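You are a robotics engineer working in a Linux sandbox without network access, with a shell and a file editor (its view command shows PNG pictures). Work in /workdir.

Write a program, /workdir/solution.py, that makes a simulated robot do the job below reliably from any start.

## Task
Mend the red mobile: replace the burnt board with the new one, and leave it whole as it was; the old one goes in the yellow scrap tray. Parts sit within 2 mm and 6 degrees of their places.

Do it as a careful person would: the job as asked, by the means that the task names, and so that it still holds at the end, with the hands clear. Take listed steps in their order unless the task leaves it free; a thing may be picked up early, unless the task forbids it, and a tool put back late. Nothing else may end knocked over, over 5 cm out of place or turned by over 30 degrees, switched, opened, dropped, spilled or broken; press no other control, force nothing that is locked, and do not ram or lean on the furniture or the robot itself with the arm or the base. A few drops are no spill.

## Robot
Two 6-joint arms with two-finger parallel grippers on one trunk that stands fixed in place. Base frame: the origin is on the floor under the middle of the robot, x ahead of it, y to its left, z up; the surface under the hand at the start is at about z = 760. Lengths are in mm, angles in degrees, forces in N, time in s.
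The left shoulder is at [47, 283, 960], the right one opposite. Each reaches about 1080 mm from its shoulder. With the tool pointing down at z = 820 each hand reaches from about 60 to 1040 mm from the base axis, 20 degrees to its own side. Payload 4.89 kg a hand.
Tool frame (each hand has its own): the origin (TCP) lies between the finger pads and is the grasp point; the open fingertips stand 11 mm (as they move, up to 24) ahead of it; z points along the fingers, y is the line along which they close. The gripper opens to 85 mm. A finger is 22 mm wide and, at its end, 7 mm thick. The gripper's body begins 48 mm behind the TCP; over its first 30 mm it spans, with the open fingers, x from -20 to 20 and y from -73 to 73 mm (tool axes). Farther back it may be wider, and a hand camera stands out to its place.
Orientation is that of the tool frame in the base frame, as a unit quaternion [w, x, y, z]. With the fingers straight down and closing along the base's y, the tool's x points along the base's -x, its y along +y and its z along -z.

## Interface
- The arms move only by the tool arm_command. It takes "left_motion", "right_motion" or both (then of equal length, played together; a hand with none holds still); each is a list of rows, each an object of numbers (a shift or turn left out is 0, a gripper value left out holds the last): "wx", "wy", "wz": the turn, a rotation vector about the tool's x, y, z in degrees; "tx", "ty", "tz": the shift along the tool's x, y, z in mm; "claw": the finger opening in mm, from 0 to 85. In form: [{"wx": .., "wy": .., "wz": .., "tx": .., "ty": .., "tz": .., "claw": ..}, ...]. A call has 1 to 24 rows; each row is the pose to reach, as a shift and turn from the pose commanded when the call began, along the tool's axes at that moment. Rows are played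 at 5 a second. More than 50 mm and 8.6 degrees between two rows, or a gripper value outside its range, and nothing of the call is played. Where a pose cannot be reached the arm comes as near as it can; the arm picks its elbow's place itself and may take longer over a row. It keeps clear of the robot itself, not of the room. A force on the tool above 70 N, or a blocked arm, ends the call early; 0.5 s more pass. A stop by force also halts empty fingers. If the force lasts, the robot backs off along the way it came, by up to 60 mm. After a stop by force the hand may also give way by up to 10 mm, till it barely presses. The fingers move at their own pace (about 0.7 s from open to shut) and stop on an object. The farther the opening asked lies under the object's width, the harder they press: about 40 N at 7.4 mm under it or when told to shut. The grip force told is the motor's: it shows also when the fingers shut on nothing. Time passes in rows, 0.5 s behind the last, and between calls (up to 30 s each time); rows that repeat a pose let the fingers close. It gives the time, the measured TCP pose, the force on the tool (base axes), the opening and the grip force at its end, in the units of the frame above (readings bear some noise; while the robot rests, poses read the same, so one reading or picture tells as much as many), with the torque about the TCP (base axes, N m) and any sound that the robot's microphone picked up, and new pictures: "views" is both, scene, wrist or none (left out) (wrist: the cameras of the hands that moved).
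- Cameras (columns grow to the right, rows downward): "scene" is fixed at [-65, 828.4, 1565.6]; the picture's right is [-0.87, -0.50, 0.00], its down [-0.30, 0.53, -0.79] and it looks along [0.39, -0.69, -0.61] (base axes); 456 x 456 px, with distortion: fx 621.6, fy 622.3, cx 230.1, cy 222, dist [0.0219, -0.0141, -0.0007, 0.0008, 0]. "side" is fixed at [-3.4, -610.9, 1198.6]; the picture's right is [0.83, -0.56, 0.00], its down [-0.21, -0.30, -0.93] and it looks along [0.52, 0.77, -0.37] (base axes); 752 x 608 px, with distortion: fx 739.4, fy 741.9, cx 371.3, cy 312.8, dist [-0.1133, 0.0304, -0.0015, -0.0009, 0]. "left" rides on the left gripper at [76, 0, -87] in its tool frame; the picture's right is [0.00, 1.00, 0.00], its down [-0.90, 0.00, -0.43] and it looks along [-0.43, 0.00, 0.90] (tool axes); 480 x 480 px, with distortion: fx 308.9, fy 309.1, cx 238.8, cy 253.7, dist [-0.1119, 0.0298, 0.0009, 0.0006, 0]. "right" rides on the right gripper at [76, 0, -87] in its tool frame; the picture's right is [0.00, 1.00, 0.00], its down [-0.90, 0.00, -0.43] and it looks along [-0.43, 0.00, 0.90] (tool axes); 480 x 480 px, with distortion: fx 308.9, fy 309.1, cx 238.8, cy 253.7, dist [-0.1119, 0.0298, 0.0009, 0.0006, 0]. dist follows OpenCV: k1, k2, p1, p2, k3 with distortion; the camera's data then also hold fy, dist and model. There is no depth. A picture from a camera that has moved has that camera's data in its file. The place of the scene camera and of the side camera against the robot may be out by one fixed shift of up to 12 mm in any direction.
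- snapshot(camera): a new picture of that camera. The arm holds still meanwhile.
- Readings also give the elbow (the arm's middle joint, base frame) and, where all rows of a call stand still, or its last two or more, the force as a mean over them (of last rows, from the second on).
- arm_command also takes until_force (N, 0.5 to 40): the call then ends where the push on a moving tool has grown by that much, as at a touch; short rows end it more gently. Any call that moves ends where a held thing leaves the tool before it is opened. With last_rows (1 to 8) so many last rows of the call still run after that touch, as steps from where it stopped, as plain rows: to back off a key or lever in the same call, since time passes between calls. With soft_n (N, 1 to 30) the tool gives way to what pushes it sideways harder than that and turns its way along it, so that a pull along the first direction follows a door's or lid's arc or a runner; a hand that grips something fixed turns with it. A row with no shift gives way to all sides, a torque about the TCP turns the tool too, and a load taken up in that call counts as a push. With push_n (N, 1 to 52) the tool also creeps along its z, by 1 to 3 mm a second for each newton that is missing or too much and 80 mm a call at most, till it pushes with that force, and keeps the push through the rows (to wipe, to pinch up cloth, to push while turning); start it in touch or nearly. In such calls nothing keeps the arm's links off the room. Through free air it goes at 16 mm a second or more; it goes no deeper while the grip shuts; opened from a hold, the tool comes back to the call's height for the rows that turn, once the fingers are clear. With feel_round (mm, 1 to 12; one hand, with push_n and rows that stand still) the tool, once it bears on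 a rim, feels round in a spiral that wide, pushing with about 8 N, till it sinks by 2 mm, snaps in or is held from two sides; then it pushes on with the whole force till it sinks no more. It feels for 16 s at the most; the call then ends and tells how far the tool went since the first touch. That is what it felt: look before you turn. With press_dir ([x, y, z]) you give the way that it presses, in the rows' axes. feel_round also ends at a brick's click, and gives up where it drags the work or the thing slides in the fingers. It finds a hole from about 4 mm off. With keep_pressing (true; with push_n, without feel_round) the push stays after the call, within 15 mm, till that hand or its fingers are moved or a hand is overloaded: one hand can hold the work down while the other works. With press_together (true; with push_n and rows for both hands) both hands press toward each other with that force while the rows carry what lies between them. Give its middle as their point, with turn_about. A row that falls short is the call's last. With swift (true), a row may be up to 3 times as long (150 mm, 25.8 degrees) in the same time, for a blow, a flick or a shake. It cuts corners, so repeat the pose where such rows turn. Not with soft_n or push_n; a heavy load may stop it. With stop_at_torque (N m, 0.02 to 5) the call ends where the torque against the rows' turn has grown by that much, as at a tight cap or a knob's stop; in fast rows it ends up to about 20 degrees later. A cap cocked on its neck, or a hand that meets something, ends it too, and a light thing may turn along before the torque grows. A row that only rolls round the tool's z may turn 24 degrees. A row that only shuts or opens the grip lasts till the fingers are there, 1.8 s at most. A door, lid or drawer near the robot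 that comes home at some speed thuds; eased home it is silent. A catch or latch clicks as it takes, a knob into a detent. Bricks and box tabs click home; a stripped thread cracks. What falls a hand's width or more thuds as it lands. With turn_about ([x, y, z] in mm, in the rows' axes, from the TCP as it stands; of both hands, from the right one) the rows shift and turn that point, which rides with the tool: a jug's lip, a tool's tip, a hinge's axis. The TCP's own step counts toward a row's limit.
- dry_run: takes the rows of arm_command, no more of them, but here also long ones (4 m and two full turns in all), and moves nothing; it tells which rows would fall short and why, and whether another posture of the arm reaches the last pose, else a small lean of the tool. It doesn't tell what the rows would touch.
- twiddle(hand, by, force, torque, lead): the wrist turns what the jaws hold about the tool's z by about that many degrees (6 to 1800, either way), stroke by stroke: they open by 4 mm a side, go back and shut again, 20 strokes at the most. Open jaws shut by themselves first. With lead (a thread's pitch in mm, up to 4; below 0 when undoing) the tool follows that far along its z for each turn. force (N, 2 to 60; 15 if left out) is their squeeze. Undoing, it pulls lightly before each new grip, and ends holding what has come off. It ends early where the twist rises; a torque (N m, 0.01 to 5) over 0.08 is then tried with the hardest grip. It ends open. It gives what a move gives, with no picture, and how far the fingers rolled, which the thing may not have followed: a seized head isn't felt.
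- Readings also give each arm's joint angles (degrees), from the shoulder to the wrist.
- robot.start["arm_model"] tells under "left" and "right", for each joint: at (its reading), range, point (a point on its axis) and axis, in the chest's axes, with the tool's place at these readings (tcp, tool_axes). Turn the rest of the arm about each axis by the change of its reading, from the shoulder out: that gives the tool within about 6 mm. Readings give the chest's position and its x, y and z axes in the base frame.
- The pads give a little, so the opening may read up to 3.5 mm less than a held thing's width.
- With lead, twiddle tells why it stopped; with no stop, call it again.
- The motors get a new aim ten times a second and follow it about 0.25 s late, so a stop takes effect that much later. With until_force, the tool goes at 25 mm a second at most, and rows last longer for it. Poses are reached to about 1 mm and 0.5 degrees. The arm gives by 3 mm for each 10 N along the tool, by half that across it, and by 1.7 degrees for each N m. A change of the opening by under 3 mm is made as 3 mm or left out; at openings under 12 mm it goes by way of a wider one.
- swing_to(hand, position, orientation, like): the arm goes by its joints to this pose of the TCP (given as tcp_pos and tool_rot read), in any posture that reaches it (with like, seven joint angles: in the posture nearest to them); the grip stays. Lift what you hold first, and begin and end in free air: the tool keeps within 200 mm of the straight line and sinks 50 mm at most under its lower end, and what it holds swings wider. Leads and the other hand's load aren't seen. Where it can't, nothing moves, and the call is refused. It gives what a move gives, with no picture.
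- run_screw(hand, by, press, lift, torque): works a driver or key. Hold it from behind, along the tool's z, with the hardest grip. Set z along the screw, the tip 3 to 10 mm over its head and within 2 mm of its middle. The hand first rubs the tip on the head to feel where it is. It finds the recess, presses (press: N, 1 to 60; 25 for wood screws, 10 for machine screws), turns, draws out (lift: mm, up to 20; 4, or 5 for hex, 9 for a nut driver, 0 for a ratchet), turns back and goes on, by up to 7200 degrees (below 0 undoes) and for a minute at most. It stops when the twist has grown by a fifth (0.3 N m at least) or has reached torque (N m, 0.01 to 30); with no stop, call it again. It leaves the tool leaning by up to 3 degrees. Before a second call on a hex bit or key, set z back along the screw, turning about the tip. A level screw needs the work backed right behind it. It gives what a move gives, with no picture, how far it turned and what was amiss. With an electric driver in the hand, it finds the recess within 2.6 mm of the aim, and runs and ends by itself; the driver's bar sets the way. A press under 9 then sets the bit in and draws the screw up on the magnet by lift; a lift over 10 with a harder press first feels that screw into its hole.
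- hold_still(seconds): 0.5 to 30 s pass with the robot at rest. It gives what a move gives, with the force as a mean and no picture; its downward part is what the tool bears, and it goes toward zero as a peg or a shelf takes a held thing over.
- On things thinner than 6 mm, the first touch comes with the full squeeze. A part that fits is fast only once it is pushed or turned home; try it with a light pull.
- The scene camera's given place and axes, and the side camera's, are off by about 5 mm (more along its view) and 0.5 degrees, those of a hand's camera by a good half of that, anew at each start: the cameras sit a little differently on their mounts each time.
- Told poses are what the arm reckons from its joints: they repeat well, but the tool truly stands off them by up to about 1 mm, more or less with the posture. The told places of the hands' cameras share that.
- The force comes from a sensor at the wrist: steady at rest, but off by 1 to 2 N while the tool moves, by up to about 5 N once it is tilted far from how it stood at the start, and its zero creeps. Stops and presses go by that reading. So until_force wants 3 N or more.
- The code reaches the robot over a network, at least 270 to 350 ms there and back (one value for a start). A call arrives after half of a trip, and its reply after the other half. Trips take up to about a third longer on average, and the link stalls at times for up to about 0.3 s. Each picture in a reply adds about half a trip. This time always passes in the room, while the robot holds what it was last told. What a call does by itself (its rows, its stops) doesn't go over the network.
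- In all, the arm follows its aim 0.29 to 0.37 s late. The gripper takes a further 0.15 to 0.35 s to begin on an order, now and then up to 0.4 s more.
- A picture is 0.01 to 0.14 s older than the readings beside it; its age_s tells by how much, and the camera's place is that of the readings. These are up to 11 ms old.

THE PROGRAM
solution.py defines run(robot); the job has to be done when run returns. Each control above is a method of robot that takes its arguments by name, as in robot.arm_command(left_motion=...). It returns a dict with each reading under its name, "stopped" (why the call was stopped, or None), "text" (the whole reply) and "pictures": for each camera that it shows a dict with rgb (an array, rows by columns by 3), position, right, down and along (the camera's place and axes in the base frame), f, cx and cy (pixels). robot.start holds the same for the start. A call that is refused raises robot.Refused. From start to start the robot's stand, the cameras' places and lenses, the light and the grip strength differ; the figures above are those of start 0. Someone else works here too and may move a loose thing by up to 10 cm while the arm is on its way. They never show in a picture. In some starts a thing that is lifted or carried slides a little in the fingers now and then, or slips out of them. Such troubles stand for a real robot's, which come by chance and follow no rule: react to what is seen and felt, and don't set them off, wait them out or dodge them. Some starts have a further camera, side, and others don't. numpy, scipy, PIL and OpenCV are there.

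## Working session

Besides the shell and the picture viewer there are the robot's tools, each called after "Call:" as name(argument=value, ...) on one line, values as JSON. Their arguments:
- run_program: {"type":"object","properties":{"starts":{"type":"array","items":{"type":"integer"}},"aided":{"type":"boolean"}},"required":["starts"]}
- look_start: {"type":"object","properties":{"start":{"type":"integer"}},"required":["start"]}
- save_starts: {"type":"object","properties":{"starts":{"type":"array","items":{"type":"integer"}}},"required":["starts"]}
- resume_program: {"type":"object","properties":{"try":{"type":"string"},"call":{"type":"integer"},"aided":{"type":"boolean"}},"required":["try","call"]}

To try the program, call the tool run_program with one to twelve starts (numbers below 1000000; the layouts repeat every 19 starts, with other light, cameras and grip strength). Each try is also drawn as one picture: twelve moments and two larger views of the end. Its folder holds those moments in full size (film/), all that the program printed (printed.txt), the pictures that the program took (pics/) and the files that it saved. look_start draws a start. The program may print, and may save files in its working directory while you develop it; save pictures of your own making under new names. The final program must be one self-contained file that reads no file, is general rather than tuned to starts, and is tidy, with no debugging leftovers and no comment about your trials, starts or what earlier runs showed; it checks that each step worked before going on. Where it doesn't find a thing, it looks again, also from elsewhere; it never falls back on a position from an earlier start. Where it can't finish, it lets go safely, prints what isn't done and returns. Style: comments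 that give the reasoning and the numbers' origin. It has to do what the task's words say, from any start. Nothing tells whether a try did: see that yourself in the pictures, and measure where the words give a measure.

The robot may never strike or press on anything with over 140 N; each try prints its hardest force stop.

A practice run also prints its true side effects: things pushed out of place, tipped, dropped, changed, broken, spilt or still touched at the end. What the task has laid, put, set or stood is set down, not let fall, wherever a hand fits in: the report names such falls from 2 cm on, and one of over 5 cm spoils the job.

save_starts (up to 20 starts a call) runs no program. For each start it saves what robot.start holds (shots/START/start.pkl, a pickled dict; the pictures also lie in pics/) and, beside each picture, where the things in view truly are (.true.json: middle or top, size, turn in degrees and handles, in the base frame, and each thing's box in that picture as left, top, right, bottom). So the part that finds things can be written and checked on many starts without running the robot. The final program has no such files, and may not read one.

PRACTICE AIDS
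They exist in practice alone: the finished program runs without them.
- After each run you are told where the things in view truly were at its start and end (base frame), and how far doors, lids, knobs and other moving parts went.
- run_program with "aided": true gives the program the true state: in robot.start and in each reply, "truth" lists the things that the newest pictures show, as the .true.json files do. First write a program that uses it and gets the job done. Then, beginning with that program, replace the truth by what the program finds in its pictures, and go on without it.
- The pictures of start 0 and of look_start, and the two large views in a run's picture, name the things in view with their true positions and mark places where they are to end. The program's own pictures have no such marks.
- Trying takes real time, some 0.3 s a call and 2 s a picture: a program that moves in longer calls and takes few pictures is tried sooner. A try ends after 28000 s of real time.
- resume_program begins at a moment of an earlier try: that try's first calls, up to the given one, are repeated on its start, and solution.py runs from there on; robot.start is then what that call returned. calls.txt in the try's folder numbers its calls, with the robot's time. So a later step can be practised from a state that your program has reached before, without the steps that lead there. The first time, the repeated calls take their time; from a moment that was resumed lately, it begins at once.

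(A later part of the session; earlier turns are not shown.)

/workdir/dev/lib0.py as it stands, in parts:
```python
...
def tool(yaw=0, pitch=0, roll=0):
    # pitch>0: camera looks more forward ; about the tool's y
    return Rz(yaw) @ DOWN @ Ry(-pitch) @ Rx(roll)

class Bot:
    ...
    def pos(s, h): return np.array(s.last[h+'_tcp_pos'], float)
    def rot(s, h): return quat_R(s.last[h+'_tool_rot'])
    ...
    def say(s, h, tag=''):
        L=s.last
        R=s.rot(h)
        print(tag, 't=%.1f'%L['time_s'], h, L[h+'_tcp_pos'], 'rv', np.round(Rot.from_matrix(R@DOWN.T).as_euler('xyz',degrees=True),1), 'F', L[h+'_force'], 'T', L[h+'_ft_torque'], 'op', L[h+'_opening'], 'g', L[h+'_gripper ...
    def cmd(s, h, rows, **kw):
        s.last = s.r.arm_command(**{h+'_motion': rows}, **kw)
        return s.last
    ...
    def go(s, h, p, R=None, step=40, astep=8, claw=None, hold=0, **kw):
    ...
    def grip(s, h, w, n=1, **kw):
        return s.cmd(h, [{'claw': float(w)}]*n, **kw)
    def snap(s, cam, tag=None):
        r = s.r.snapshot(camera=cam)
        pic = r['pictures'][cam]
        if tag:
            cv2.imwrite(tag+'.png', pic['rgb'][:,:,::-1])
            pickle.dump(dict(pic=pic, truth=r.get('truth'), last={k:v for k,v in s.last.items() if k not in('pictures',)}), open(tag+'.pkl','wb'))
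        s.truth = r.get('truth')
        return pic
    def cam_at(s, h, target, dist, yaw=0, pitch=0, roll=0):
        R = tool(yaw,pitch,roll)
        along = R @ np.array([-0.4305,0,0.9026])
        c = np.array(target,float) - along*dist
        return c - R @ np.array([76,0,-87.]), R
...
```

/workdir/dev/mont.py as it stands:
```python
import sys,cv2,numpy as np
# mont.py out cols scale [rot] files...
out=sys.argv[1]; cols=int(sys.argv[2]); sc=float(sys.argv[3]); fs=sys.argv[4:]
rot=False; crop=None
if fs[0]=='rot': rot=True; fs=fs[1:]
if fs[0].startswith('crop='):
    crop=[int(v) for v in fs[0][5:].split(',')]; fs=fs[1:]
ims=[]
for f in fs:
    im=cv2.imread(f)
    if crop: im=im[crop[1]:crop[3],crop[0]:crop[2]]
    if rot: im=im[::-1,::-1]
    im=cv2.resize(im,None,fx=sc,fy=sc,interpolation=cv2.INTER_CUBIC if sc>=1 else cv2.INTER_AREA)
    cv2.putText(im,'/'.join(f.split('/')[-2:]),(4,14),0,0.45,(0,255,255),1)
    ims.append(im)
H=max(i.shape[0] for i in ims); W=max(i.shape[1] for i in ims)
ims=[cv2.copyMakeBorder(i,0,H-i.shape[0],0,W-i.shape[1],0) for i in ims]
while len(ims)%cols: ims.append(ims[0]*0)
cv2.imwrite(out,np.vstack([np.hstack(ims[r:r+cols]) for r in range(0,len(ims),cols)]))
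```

Call:
resume_program(try="runs/003_start0", call=45, aided=true)

```text
start 0: the program ran to its end; ended at 124 s after 32 calls; force stops 0; side effects: none; picture: runs/004_start0/film.png
truly, at the start (base frame, mm): new board middle [415.0, 215.0, 777.0], turned -90.0 degrees; keypad shell middle [405.0, 40.0, 787.0], turned -90.0 degrees; battery cover middle [405.0, 40.0, 792.0], turned -90.0 degrees; yellow scrap tray top [395.0, -165.0, 770.0], turned -90.0 degrees; leaflet middle [595.0, 80.0, 893.0], turned -90.0 degrees; suction cup middle [600.0, 340.0, 781.0], turned 90.0 degrees; scrap tray middle [395.0, -165.0, 775.0], turned -90.0 degrees; phone holder middle [405.0, 33.0, 775.0], turned -90.0 degrees; precision screwdriver middle [736.0, -177.0, 770.0], turned 61.0 degrees; screwdriver swivel cap middle [766.0, -125.0, 770.0], turned to -0.0 degrees (shut 0.0, open 360.0); cleaning brush middle [762.0, -217.0, 772.0], turned 63.0 degrees; job board middle [355.0, 40.0, 766.0], turned -90.0 degrees; inner frame middle [785.0, -58.0, 766.0], turned -1.0 degrees; back cover middle [789.0, -55.0, 761.0], turned 1.0 degrees; pry tool middle [824.0, -160.0, 763.0], turned 54.0 degrees; sim card middle [730.0, -355.0, 762.0], turned 92.0 degrees
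truly, at the end (base frame, mm): new board middle [415.0, 215.0, 777.0], turned -90.0 degrees; small battery middle [405.0, 20.0, 791.0], turned -90.0 degrees; keypad shell middle [405.0, 40.0, 787.0], turned -90.0 degrees; aerial clip middle [405.0, 58.0, 793.0], turned -90.0 degrees; battery cover middle [289.0, 0.0, 772.0], turned -90.0 degrees; burnt board middle [405.0, 28.0, 790.0], turned -90.0 degrees; yellow scrap tray top [395.0, -165.0, 770.0], turned -90.0 degrees; phone holder middle [405.0, 33.0, 775.0], turned -90.0 degrees; job board middle [355.0, 40.0, 766.0], turned -90.0 degrees; leaflet middle [595.0, 80.0, 893.0], turned -90.0 degrees; scrap tray middle [395.0, -165.0, 775.0], turned -90.0 degrees; suction cup middle [600.0, 340.0, 781.0], turned 90.0 degrees; picture frame middle [503.0, -626.0, 818.0], turned 90.0 degrees; picture frame strut middle [425.0, -626.0, 798.0], turned to 0.0 degrees (shut -88.0, open 0.0); inner frame middle [785.0, -58.0, 766.0], turned -1.0 degrees; back cover middle [789.0, -55.0, 761.0], turned 1.0 degrees
truly, parts that move: screwdriver swivel cap turns from 0 (shut) to 360 (open) degrees: -0 at the start, -0 to -0 on the way, -0 at the end; picture frame strut turns from -88 (shut) to 0 (open) degrees: 0 at the start, 0 to 0 on the way, 0 at the end
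   {'name': 'battery cover', 'centre': [289.0, 0.0, 772.0], 'size': [112.0, 47.0, 11.0], 'yaw': -90.0, 'tilt': 0, 'foot_top_z': [766.0, 777.0]}
      {'name': 'burnt board', 'centre': [405.0, 28.0, 790.0], 'size': [78.0, 38.0, 8.0], 'yaw': -90.0, 'tilt': 0, 'foot_top_z': [786.0, 794.0]}
      {'name': 'yellow scrap tray', 'top': [395.0, -165.0, 770.0], 'size': [140.0, 110.0], 'yaw': -90.0}
      {'name': 'phone holder', 'centre': [405.0, 33.0, 775.0], 'size': [175.0, 80.0, 19.0], 'yaw': -90.0, 'tilt': 0, 'foot_top_z': [766.0, 785.0]}
      {'name': 'job board', 'centre': [355.0, 40.0, 766.0], 'size': [660.0, 270.0, 13.0], 'yaw': -90.0, 'tilt': 0, 'foot_top_z': [760.0, 773.0]}
      {'name': 'scrap tray', 'centre': [395.0, -165.0, 775.0], 'size': [150.0, 120.0, 18.0], 'yaw': -90.0, 'tilt': 0, 'foot_top_z': [766.0, 784.0]}
      {'name': 'picture frame', 'centre': [503.0, -626.0, 818.0], 'size': [343.0, 255.0, 14.0], 'yaw': 90.0, 'tilt': 24, 'foot_top_z': [760.0, 876.0]}
 t=94.1 left [404.4, 29.0, 819.1] rv [  0.1  24.9 -90. ] F [-0.5, 0.8, 0.5] T [-0.06, -0.04, 0.0] op 85.2 g 0.0 stop None {"left joints allow a turn about the tool's z of": [130.0, -220.0]}
 t=97.2 left [404.8, 58.6, 833.6] rv [  0.1 -24.7 -89.9] F [0.8, 1.0, 0.3] T [-0.15, 0.09, -0.07] op 85.2 g 0.1 stop None {"left joints allow a turn about the tool's z of": [100.0, -240.0]}
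 t=102.7 left [410.7, 54.3, 836.9] rv [ -0.1 -10.1 -45.3] F [0.6, 0.6, 0.9] T [-0.06, 0.09, -0.01] op 85.2 g 0.1 stop None {"left joints allow a turn about the tool's z of": [160.0, -190.0]}
 t=108.1 left [422.7, 39.5, 829.3] rv [-0.   0.3 -0.2] F [-0.1, 0.9, 1.3] T [-0.12, -0.01, 0.01] op 85.2 g 0.0 stop None {"left joints allow a turn about the tool's z of": [200.0, -140.0]}
 t=110.5 left [409.8, 60.7, 834.6] rv [ -0.  -20.2   0.2] F [0.4, 0.0, 0.7] T [0.03, 0.09, 0.04] op 85.2 g 0.1 stop None {"left joints allow a turn about the tool's z of": [210.0, -140.0]}
 t=113.4 left [436.5, 39.5, 819.0] rv [-0.2 25.  -0.2] F [0.4, 1.2, 0.8] T [-0.18, 0.02, 0.01] op 85.2 g 0.0 stop None {"left joints allow a turn about the tool's z of": [190.0, -150.0]}
 t=120.0 left [404.8, 58.4, 829.1] rv [-0.1 -0.1 90. ] F [-0.2, 0.7, 0.7] T [-0.07, -0.02, 0.01] op 85.2 g 0.1 stop None {"left joints allow a turn about the tool's z of": [290.0, -50.0]}
 t=122.6 left [405.9, 61.6, 834.4] rv [  0.1 -24.8  89.6] F [-0.6, 0.3, 0.7] T [-0.01, -0.02, -0.02] op 85.2 g 0.1 stop None {"left joints allow a turn about the tool's z of": [300.0, -40.0]}
```

```bash
cd /workdir; R=runs/004_start0; head -12 $R/printed.txt | cut -c1-200; python3 dev/mont.py z.png 2 2.8 rot crop=80,70,400,400 $R/a.png $R/b.png $R/c.png $R/i.png;  python3 dev/mont.py z2.png 2 2.8 rot crop=70,130,410,390 $R/d.png $R/e.png $R/f.png $R/g.png
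```

```text
   stopped: stopped in row 9 (left hand): the force on the tool changed by as much as was asked; the commanded pose now lies on the row's line, as far along as the tool got
 t=84.8 left [290.2, -0.1, 791.0] rv [  0.2  -0.1 -90.2] F [-0.6, 0.1, 1.5] T [0.03, -0.09, 0.01] op 46.8 g 38.8 stop stopped in row 9 (left hand): the force on the tool changed by as much as was aske
 t=86.7 left [289.6, -0.6, 790.8] rv [  0.2  -0.2 -90.2] F [-0.3, 0.1, 0.8] T [-0.02, -0.04, 0.0] op 58.0 g 0.0 stop None {"left joints allow a turn about the tool's z of": [130.0, -220.0]}
 t=91.5 left [405.0, 21.9, 829.9] rv [ -0.2   0.1 -90.2] F [-0.6, 0.9, 0.3] T [-0.13, -0.08, -0.01] op 85.2 g 0.2 stop None {"left joints allow a turn about the tool's z of": [120.0, -230.0]}
      {'name': 'new board', 'centre': [415.0, 215.0, 777.0], 'size': [78.0, 38.0, 8.0], 'yaw': -90.0, 'tilt': 0, 'foot_top_z': [773.0, 780.0]}
      {'name': 'small battery', 'centre': [405.0, 20.0, 791.0], 'size': [53.0, 34.0, 6.0], 'yaw': -90.0, 'tilt': 0, 'foot_top_z': [788.0, 794.0]}
      {'name': 'keypad shell', 'centre': [405.0, 40.0, 787.0], 'size': [112.0, 47.0, 9.0], 'yaw': -90.0, 'tilt': 0, 'foot_top_z': [782.0, 791.0]}
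      {'name': 'aerial clip', 'centre': [405.0, 58.0, 793.0], 'size': [14.0, 33.0, 6.0], 'yaw': -90.0, 'tilt': 0, 'foot_top_z': [790.0, 796.0]}
      {'name': 'battery cover', 'centre': [289.0, 0.0, 772.0], 'size': [112.0, 47.0, 11.0], 'yaw': -90.0, 'tilt': 0, 'foot_top_z': [766.0, 777.0]}
      {'name': 'burnt board', 'centre': [405.0, 28.0, 790.0], 'size': [78.0, 38.0, 8.0], 'yaw': -90.0, 'tilt': 0, 'foot_top_z': [786.0, 794.0]}
      {'name': 'yellow scrap tray', 'top': [395.0, -165.0, 770.0], 'size': [140.0, 110.0], 'yaw': -90.0}
      {'name': 'phone holder', 'centre': [405.0, 33.0, 775.0], 'size': [175.0, 80.0, 19.0], 'yaw': -90.0, 'tilt': 0, 'foot_top_z': [766.0, 785.0]}
```

View /workdir/z.png

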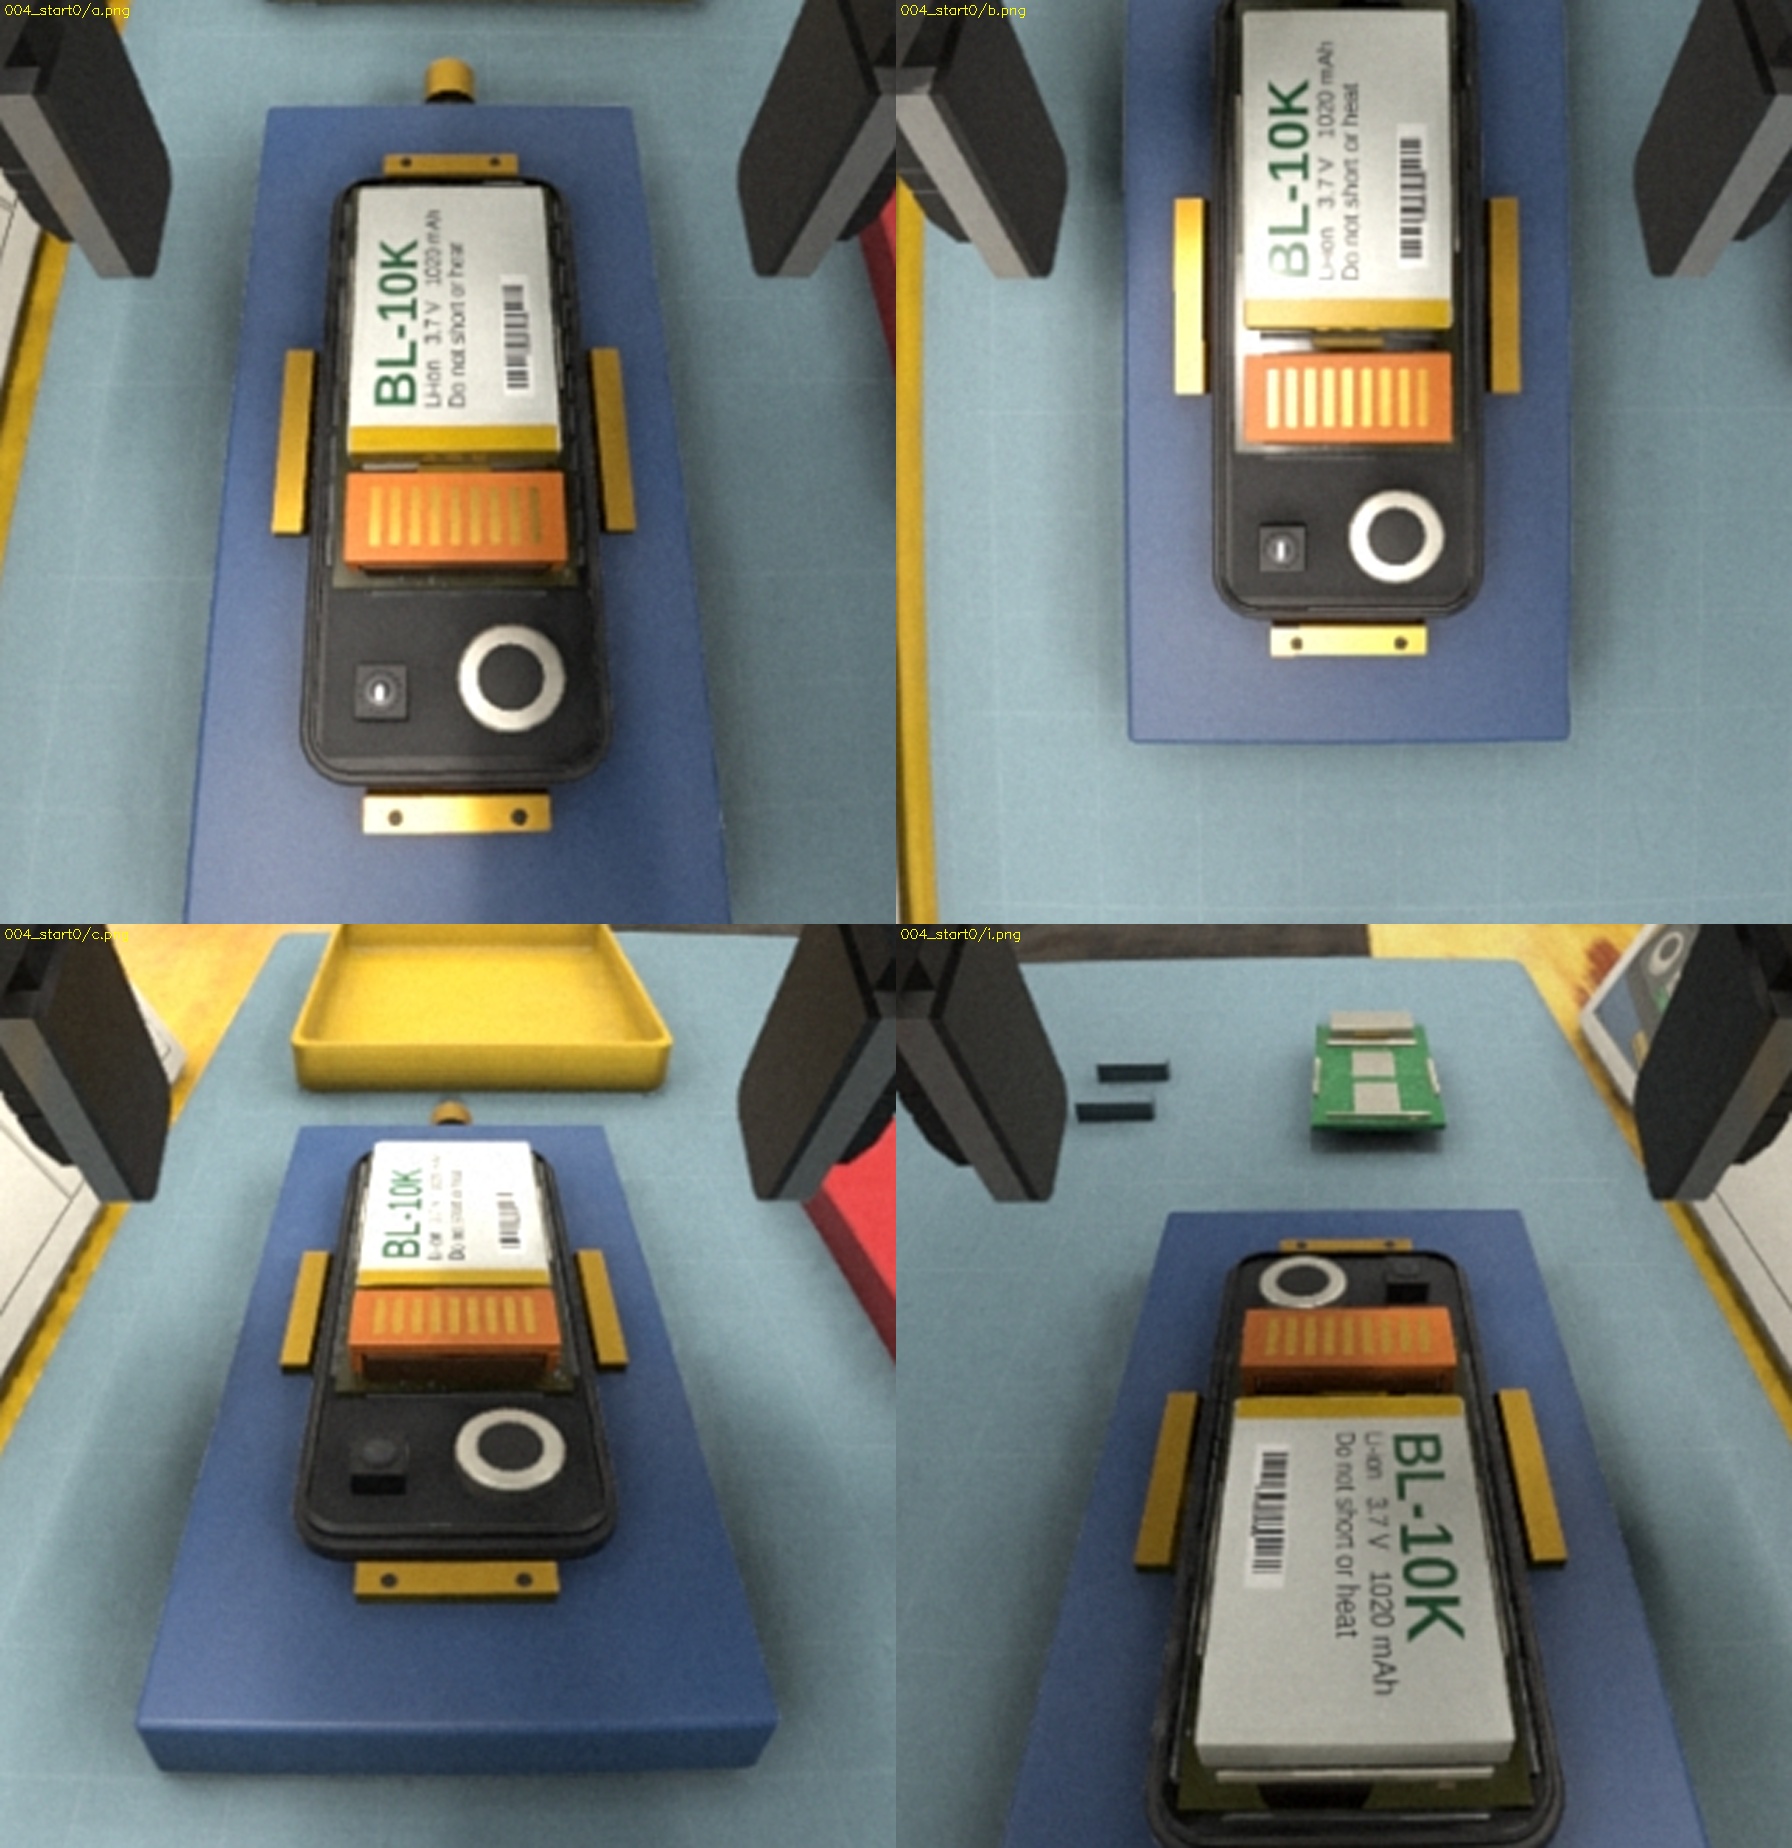

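View /workdir/z2.png

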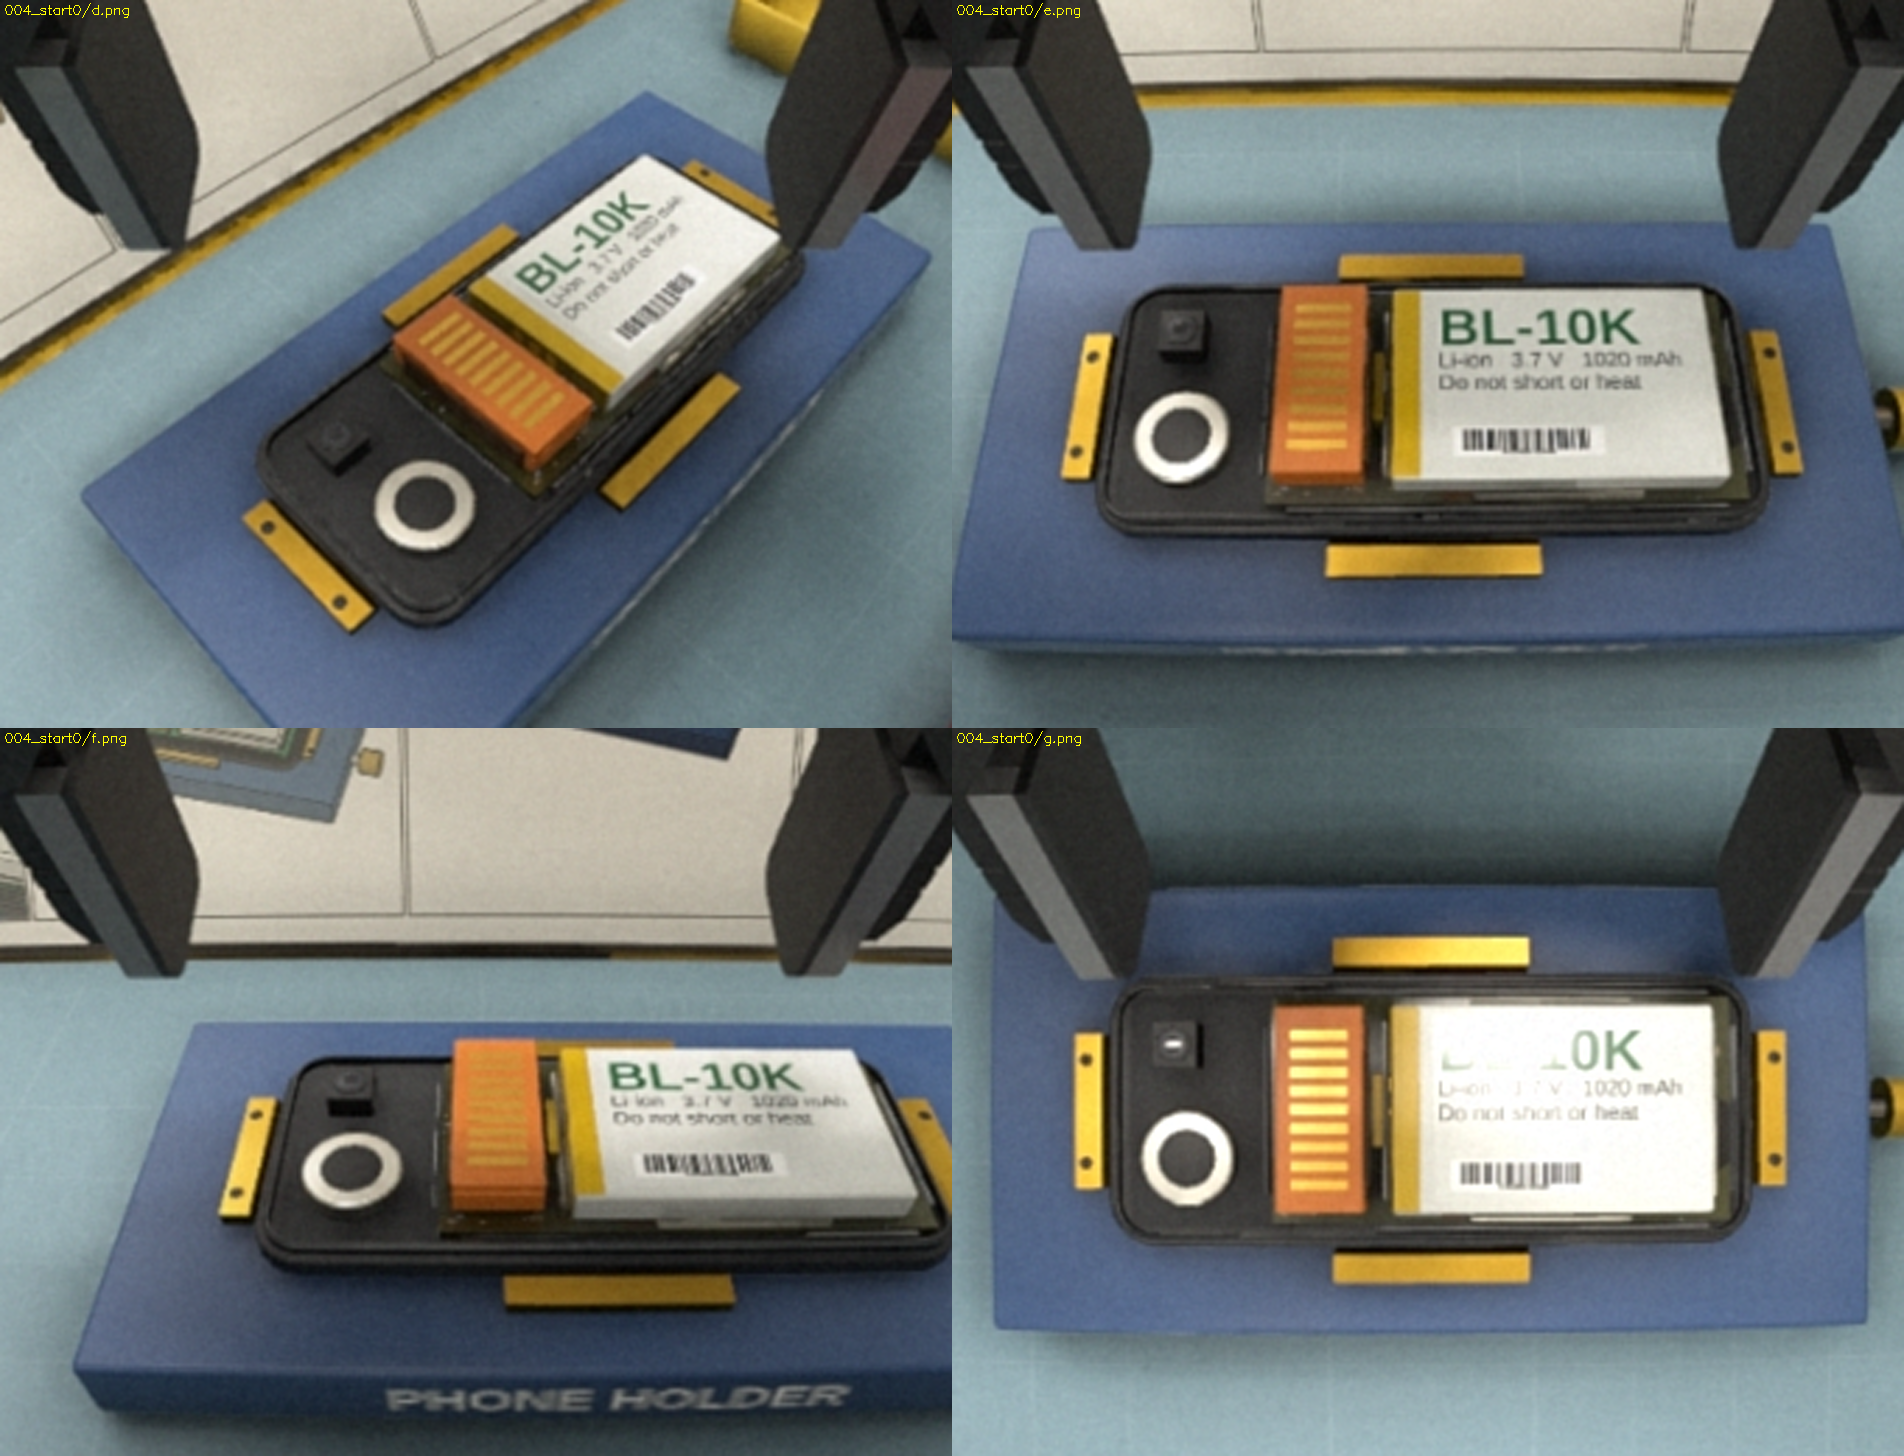

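```bash
cd /workdir/dev && cat >> lib0.py <<'EOF'
def reach(w): return float(np.interp(w,[0,14,25,38,47,60,85],[24.2,24.2,24.0,22.8,21.4,18.9,10.8]))
def tour(b,h,pre,t,views,d=135):
    for nm,yaw,pitch in views:
        p,R=b.cam_at(h,t,d,yaw,pitch)
        if abs(Rot.from_matrix(R@b.rot(h).T).as_rotvec(degrees=True)[2])>30:
            b.go(h,b.pos(h)+[0,0,20])
            b.go(h,p+[0,0,20],R)
        b.go(h,p,R,hold=1)
        b.snap(h,pre+nm)
def showp(truth):
    for t in truth:
        if t['name'] in ('new board','small battery','aerial clip','battery cover','burnt board','keypad shell'):
            print('     ',t['name'],t['centre'],t['yaw'],t['tilt'],t['foot_top_z'])
EOF
cat > e4.py <<'EOF'
def run(robot):
    b = Bot(robot)
    x0,y0 = 405,40
    h='left'
    R=tool(-90)
    def pick(xy,ztip,w,tag):
        b.go(h,[*xy,845],R,claw=w+10)
        b.go(h,[*xy,ztip+reach(w)+4],R,hold=1)
        b.go(h,[*xy,ztip+reach(w)],R,hold=1); b.say(h,tag)
        b.snap(h,tag+'_pre')
        b.grip(h,w-5); b.say(h)
        for k in range(5):
            b.cmd(h,[{'tz':-1.0}]*3); b.say(h)
        b.go(h,[*xy,845],R); b.say(h)
        b.snap(h,tag+'_held'); showp(b.truth)
    def put(xy,z,w):
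        b.go(h,[*xy,845],R)
        b.go(h,[*xy,z+6],R)
        b.go(h,[*xy,z-6],R,step=1,until_force=3); b.say(h,'put')
        b.grip(h,w+10)
        b.go(h,[*xy,845],R)
    pick([x0,y0+21],791.5,33,'clip')
    put([x0-110,y0+80],766+1.5+reach(33),33)
    b.grip(h,85)
    tour(b,h,'noclip_',[x0,y0,792],[('a',-90,0),('b',-90,-25),('c',-90,25)])
    pick([x0,y0-20],790.0,34,'batt')
    put([x0-90,y0+175],773+2+reach(34),34)
    b.grip(h,85)
    tour(b,h,'batt_',[x0-90,y0+175,775],[('a',-90,0),('b',-90,30)])
    tour(b,h,'clip_',[x0-110,y0+80,770],[('a',-90,0),('b',-90,35)])
    b.go(h,b.pos(h)+[0,0,40])
    tour(b,h,'burnt_',[x0,y0-10,790],[('a',-90,0),('b',-90,-25),('c',-90,25),('d',0,0),('e',0,-25),('f',0,25),('g',90,20)])
    showp(b.truth)
EOF
cat lib0.py e4.py > ../solution.py; cat ../runs/004_start0/calls.txt | sed -n 45,56p
```

```text
45 77.8 s arm_command
46 79.0 s arm_command
47 80.8 s arm_command
48 82.2 s arm_command
49 84.8 s arm_command
50 86.7 s arm_command
51 88.1 s arm_command
52 89.7 s arm_command
53 91.5 s arm_command
54 91.8 s snapshot
55 94.1 s arm_command
56 94.4 s snapshot
```

Call:
resume_program(try="runs/004_start0", call=53, aided=true)

```text
start 0: the program ran to its end; ended at 195 s after 69 calls; force stops 0; side effects: none; picture: runs/005_start0/film.png
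truly, at the start (base frame, mm): new board middle [415.0, 215.0, 777.0], turned -90.0 degrees; keypad shell middle [405.0, 40.0, 787.0], turned -90.0 degrees; battery cover middle [405.0, 40.0, 792.0], turned -90.0 degrees; yellow scrap tray top [395.0, -165.0, 770.0], turned -90.0 degrees; leaflet middle [595.0, 80.0, 893.0], turned -90.0 degrees; suction cup middle [600.0, 340.0, 781.0], turned 90.0 degrees; scrap tray middle [395.0, -165.0, 775.0], turned -90.0 degrees; phone holder middle [405.0, 33.0, 775.0], turned -90.0 degrees; precision screwdriver middle [736.0, -177.0, 770.0], turned 61.0 degrees; screwdriver swivel cap middle [766.0, -125.0, 770.0], turned to -0.0 degrees (shut 0.0, open 360.0); cleaning brush middle [762.0, -217.0, 772.0], turned 63.0 degrees; job board middle [355.0, 40.0, 766.0], turned -90.0 degrees; inner frame middle [785.0, -58.0, 766.0], turned -1.0 degrees; back cover middle [789.0, -55.0, 761.0], turned 1.0 degrees; pry tool middle [824.0, -160.0, 763.0], turned 54.0 degrees; sim card middle [730.0, -355.0, 762.0], turned 92.0 degrees
truly, at the end (base frame, mm): new board middle [415.0, 215.0, 777.0], turned -90.0 degrees; small battery middle [315.0, 215.0, 774.0], turned -90.0 degrees; keypad shell middle [405.0, 40.0, 787.0], turned -90.0 degrees; aerial clip middle [294.0, 117.0, 769.0], turned -89.0 degrees; battery cover middle [289.0, 0.0, 772.0], turned -90.0 degrees; burnt board middle [405.0, 28.0, 790.0], turned -90.0 degrees; yellow scrap tray top [395.0, -165.0, 770.0], turned -90.0 degrees; phone holder middle [405.0, 33.0, 775.0], turned -90.0 degrees; job board middle [355.0, 40.0, 766.0], turned -90.0 degrees; leaflet middle [595.0, 80.0, 893.0], turned -90.0 degrees; scrap tray middle [395.0, -165.0, 775.0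], turned -90.0 degrees; suction cup middle [600.0, 340.0, 781.0], turned 90.0 degrees; picture frame middle [503.0, -626.0, 818.0], turned 90.0 degrees; picture frame strut middle [425.0, -626.0, 798.0], turned to 0.0 degrees (shut -88.0, open 0.0); inner frame middle [785.0, -58.0, 766.0], turned -1.0 degrees; precision screwdriver middle [736.0, -177.0, 770.0], turned 61.0 degrees
truly, parts that move: screwdriver swivel cap turns from 0 (shut) to 360 (open) degrees: -0 at the start, -0 to -0 on the way, -0 at the end; picture frame strut turns from -88 (shut) to 0 (open) degrees: 0 at the start, 0 to 0 on the way, 0 at the end
0.01] op 34.0 g 19.1 stop None {"left joints allow a turn about the tool's z of": [120.0, -230.0]}
 t=138.4 left [405.2, 20.5, 815.1] rv [  0.2   0.  -90.1] F [0.1, -0.1, 0.9] T [0.02, 0.01, 0.0] op 34.0 g 18.7 stop None {"left joints allow a turn about the tool's z of": [120.0, -230.0]}
 t=140.1 left [405.0, 20.5, 815.9] rv [  0.2   0.  -90.1] F [0.3, -0.4, 0.5] T [0.07, 0.03, -0.02] op 34.0 g 19.9 stop None {"left joints allow a turn about the tool's z of": [120.0, -230.0]}
 t=141.7 left [405.2, 20.5, 816.8] rv [  0.2   0.  -90.1] F [0.2, -0.6, 1.2] T [0.09, 0.03, 0.0] op 34.0 g 19.1 stop None {"left joints allow a turn about the tool's z of": [120.0, -230.0]}
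 t=143.3 left [405.2, 20.6, 817.9] rv [  0.2   0.  -90.1] F [0.5, -0.4, 1.1] T [0.06, 0.07, 0.01] op 34.0 g 19.0 stop None {"left joints allow a turn about the tool's z of": [120.0, -230.0]}
 t=144.5 left [405.0, 19.4, 845.7] rv [ -0.2  -0.1 -89.7] F [-0.2, -0.5, 0.2] T [0.07, -0.02, -0.01] op 34.0 g 19.3 stop None {"left joints allow a turn about the tool's z of": [120.0, -230.0]}
      new board [415.0, 215.0, 777.0] -90.0 0 [773.0, 780.0]
      small battery [405.0, 19.0, 823.0] -90.0 0 [820.0, 826.0]
      keypad shell [405.0, 40.0, 787.0] -90.0 0 [782.0, 791.0]
      aerial clip [294.0, 117.0, 769.0] -89.0 0 [766.0, 772.0]
      battery cover [289.0, 0.0, 772.0] -90.0 0 [766.0, 777.0]
      burnt board [405.0, 28.0, 790.0] -90.0 0 [786.0, 793.0]
   stopped: stopped in row 9 (left hand): the force on the tool changed by as much as was asked; the commanded pose now lies on the row's line, as far along as the tool got
put t=151.4 left [315.1, 214.9, 798.4] rv [  0.3   0.2 -89.8] F [0.5, 0.5, 1.0] T [-0.04, 0.03, 0.01] op 34.0 g 19.0 stop stopped in row 9 (left hand): the force on the tool changed by as much as was asked; the commanded pose now lies on the row's line, as far along as the tool got {"left joints allow a turn about the tool's z of": [100.0, -250.0], 'stopped in row 9 (left hand)': "the force on the tool changed by as much as was asked; the commanded pose now lies on the row's line, as far along as the tool got"}
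      new board [415.0, 215.0, 777.0] -90.0 0 [773.0, 780.0]
      small battery [315.0, 215.0, 774.0] -90.0 16 [766.0, 781.0]
      keypad shell [405.0, 40.0, 787.0] -90.0 0 [782.0, 791.0]
      aerial clip [294.0, 117.0, 769.0] -89.0 0 [766.0, 772.0]
      battery cover [289.0, 0.0, 772.0] -90.0 0 [766.0, 777.0]
      burnt board [405.0, 28.0, 790.0] -90.0 0 [786.0, 794.0]
```

```bash
cd /workdir; R=runs/005_start0; cat $R/printed.txt | sed 's/{"left joints[^]]*\]//' | cut -c1-220; python3 dev/mont.py z.png 3 1.9 rot crop=80,70,400,400 $R/clip_pre.png $R/clip_held.png $R/noclip_c.png $R/batt_pre.png $R/batt_held.png $R/batt_a.png $R/batt_b.png $R/clip_a.png $R/clip_b.png;  python3 dev/mont.py z2.png 2 2.8 rot crop=70,100,410,390 $R/burnt_{b,c,d,e,f,g}.png
```

```text
clip t=95.7 left [404.7, 60.6, 814.9] rv [  0.   -0.2 -90.2] F [-0.6, 0.1, 1.0] T [-0.01, -0.07, 0.01] op 43.6 g 0.0 stop None }
 t=98.1 left [405.0, 60.7, 815.1] rv [  0.1  -0.1 -90.2] F [-0.2, 0.7, 1.5] T [-0.05, -0.05, -0.04] op 33.2 g 23.2 stop None }
 t=100.6 left [405.3, 60.7, 817.5] rv [  0.   -0.2 -90.2] F [0.5, 1.0, 0.6] T [-0.14, 0.07, 0.0] op 33.2 g 22.7 stop None , 'heard': 'pop'}
 t=103.1 left [405.2, 60.7, 817.4] rv [  0.   -0.2 -90.2] F [0.0, 0.4, 0.4] T [-0.06, 0.03, 0.0] op 33.2 g 22.2 stop None }
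 t=104.7 left [405.2, 60.6, 818.4] rv [  0.   -0.2 -90.2] F [0.1, 0.4, 0.4] T [-0.03, 0.02, 0.0] op 33.2 g 22.2 stop None }
 t=106.3 left [405.2, 60.7, 819.2] rv [  0.   -0.2 -90.2] F [0.6, 0.6, 1.0] T [-0.07, 0.1, -0.01] op 33.2 g 22.5 stop None }
 t=107.9 left [405.3, 60.6, 820.3] rv [  0.   -0.2 -90.2] F [0.6, 0.3, 1.4] T [-0.04, 0.1, -0.01] op 33.2 g 22.4 stop None }
 t=109.1 left [404.8, 61.6, 845.3] rv [ -0.1   0.2 -90.2] F [0.6, 0.9, 1.1] T [-0.11, 0.08, -0.01] op 33.2 g 22.5 stop None }
      new board [415.0, 215.0, 777.0] -90.0 0 [773.0, 780.0]
      small battery [405.0, 20.0, 791.0] -90.0 0 [788.0, 794.0]
      keypad shell [405.0, 40.0, 787.0] -90.0 0 [782.0, 791.0]
      aerial clip [404.0, 59.0, 823.0] -90.0 0 [820.0, 826.0]
      battery cover [289.0, 0.0, 772.0] -90.0 0 [766.0, 777.0]
      burnt board [405.0, 28.0, 790.0] -90.0 0 [786.0, 794.0]
   stopped: stopped in row 8 (left hand): the force on the tool changed by as much as was asked; the commanded pose now lies on the row's line, as far along as the tool got
put t=115.3 left [294.5, 119.7, 791.6] rv [ -0.3  -0.2 -89.7] F [-0.3, 0.4, 0.9] T [-0.04, -0.04, 0.0] op 33.2 g 22.2 stop stopped in row 8 (left hand): the force on the tool changed by as much as was asked; the commande
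batt t=133.1 left [405.5, 20.4, 813.0] rv [  0.2   0.  -90.1] F [0.4, 0.9, 1.1] T [-0.12, 0.05, 0.0] op 44.4 g 0.1 stop None }
 t=135.2 left [405.5, 20.4, 813.0] rv [  0.2   0.  -90.1] F [0.2, 0.8, 0.8] T [-0.11, 0.01, 0.0] op 34.0 g 19.3 stop None }
 t=136.8 left [405.2, 20.4, 814.3] rv [  0.2   0.  -90.1] F [-0.1, 0.3, 1.0] T [-0.04, -0.02, -0.01] op 34.0 g 19.1 stop None }
 t=138.4 left [405.2, 20.5, 815.1] rv [  0.2   0.  -90.1] F [0.1, -0.1, 0.9] T [0.02, 0.01, 0.0] op 34.0 g 18.7 stop None }
 t=140.1 left [405.0, 20.5, 815.9] rv [  0.2   0.  -90.1] F [0.3, -0.4, 0.5] T [0.07, 0.03, -0.02] op 34.0 g 19.9 stop None }
 t=141.7 left [405.2, 20.5, 816.8] rv [  0.2   0.  -90.1] F [0.2, -0.6, 1.2] T [0.09, 0.03, 0.0] op 34.0 g 19.1 stop None }
 t=143.3 left [405.2, 20.6, 817.9] rv [  0.2   0.  -90.1] F [0.5, -0.4, 1.1] T [0.06, 0.07, 0.01] op 34.0 g 19.0 stop None }
 t=144.5 left [405.0, 19.4, 845.7] rv [ -0.2  -0.1 -89.7] F [-0.2, -0.5, 0.2] T [0.07, -0.02, -0.01] op 34.0 g 19.3 stop None }
      new board [415.0, 215.0, 777.0] -90.0 0 [773.0, 780.0]
      small battery [405.0, 19.0, 823.0] -90.0 0 [820.0, 826.0]
      keypad shell [405.0, 40.0, 787.0] -90.0 0 [782.0, 791.0]
      aerial clip [294.0, 117.0, 769.0] -89.0 0 [766.0, 772.0]
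      battery cover [289.0, 0.0, 772.0] -90.0 0 [766.0, 777.0]
      burnt board [405.0, 28.0, 790.0] -90.0 0 [786.0, 793.0]
   stopped: stopped in row 9 (left hand): the force on the tool changed by as much as was asked; the commanded pose now lies on the row's line, as far along as the tool got
put t=151.4 left [315.1, 214.9, 798.4] rv [  0.3   0.2 -89.8] F [0.5, 0.5, 1.0] T [-0.04, 0.03, 0.01] op 34.0 g 19.0 stop stopped in row 9 (left hand): the force on the tool changed by as much as was asked; the commanded
      new board [415.0, 215.0, 777.0] -90.0 0 [773.0, 780.0]
      small battery [315.0, 215.0, 774.0] -90.0 16 [766.0, 781.0]
      keypad shell [405.0, 40.0, 787.0] -90.0 0 [782.0, 791.0]
      aerial clip [294.0, 117.0, 769.0] -89.0 0 [766.0, 772.0]
      battery cover [289.0, 0.0, 772.0] -90.0 0 [766.0, 777.0]
      burnt board [405.0, 28.0, 790.0] -90.0 0 [786.0, 794.0]
```

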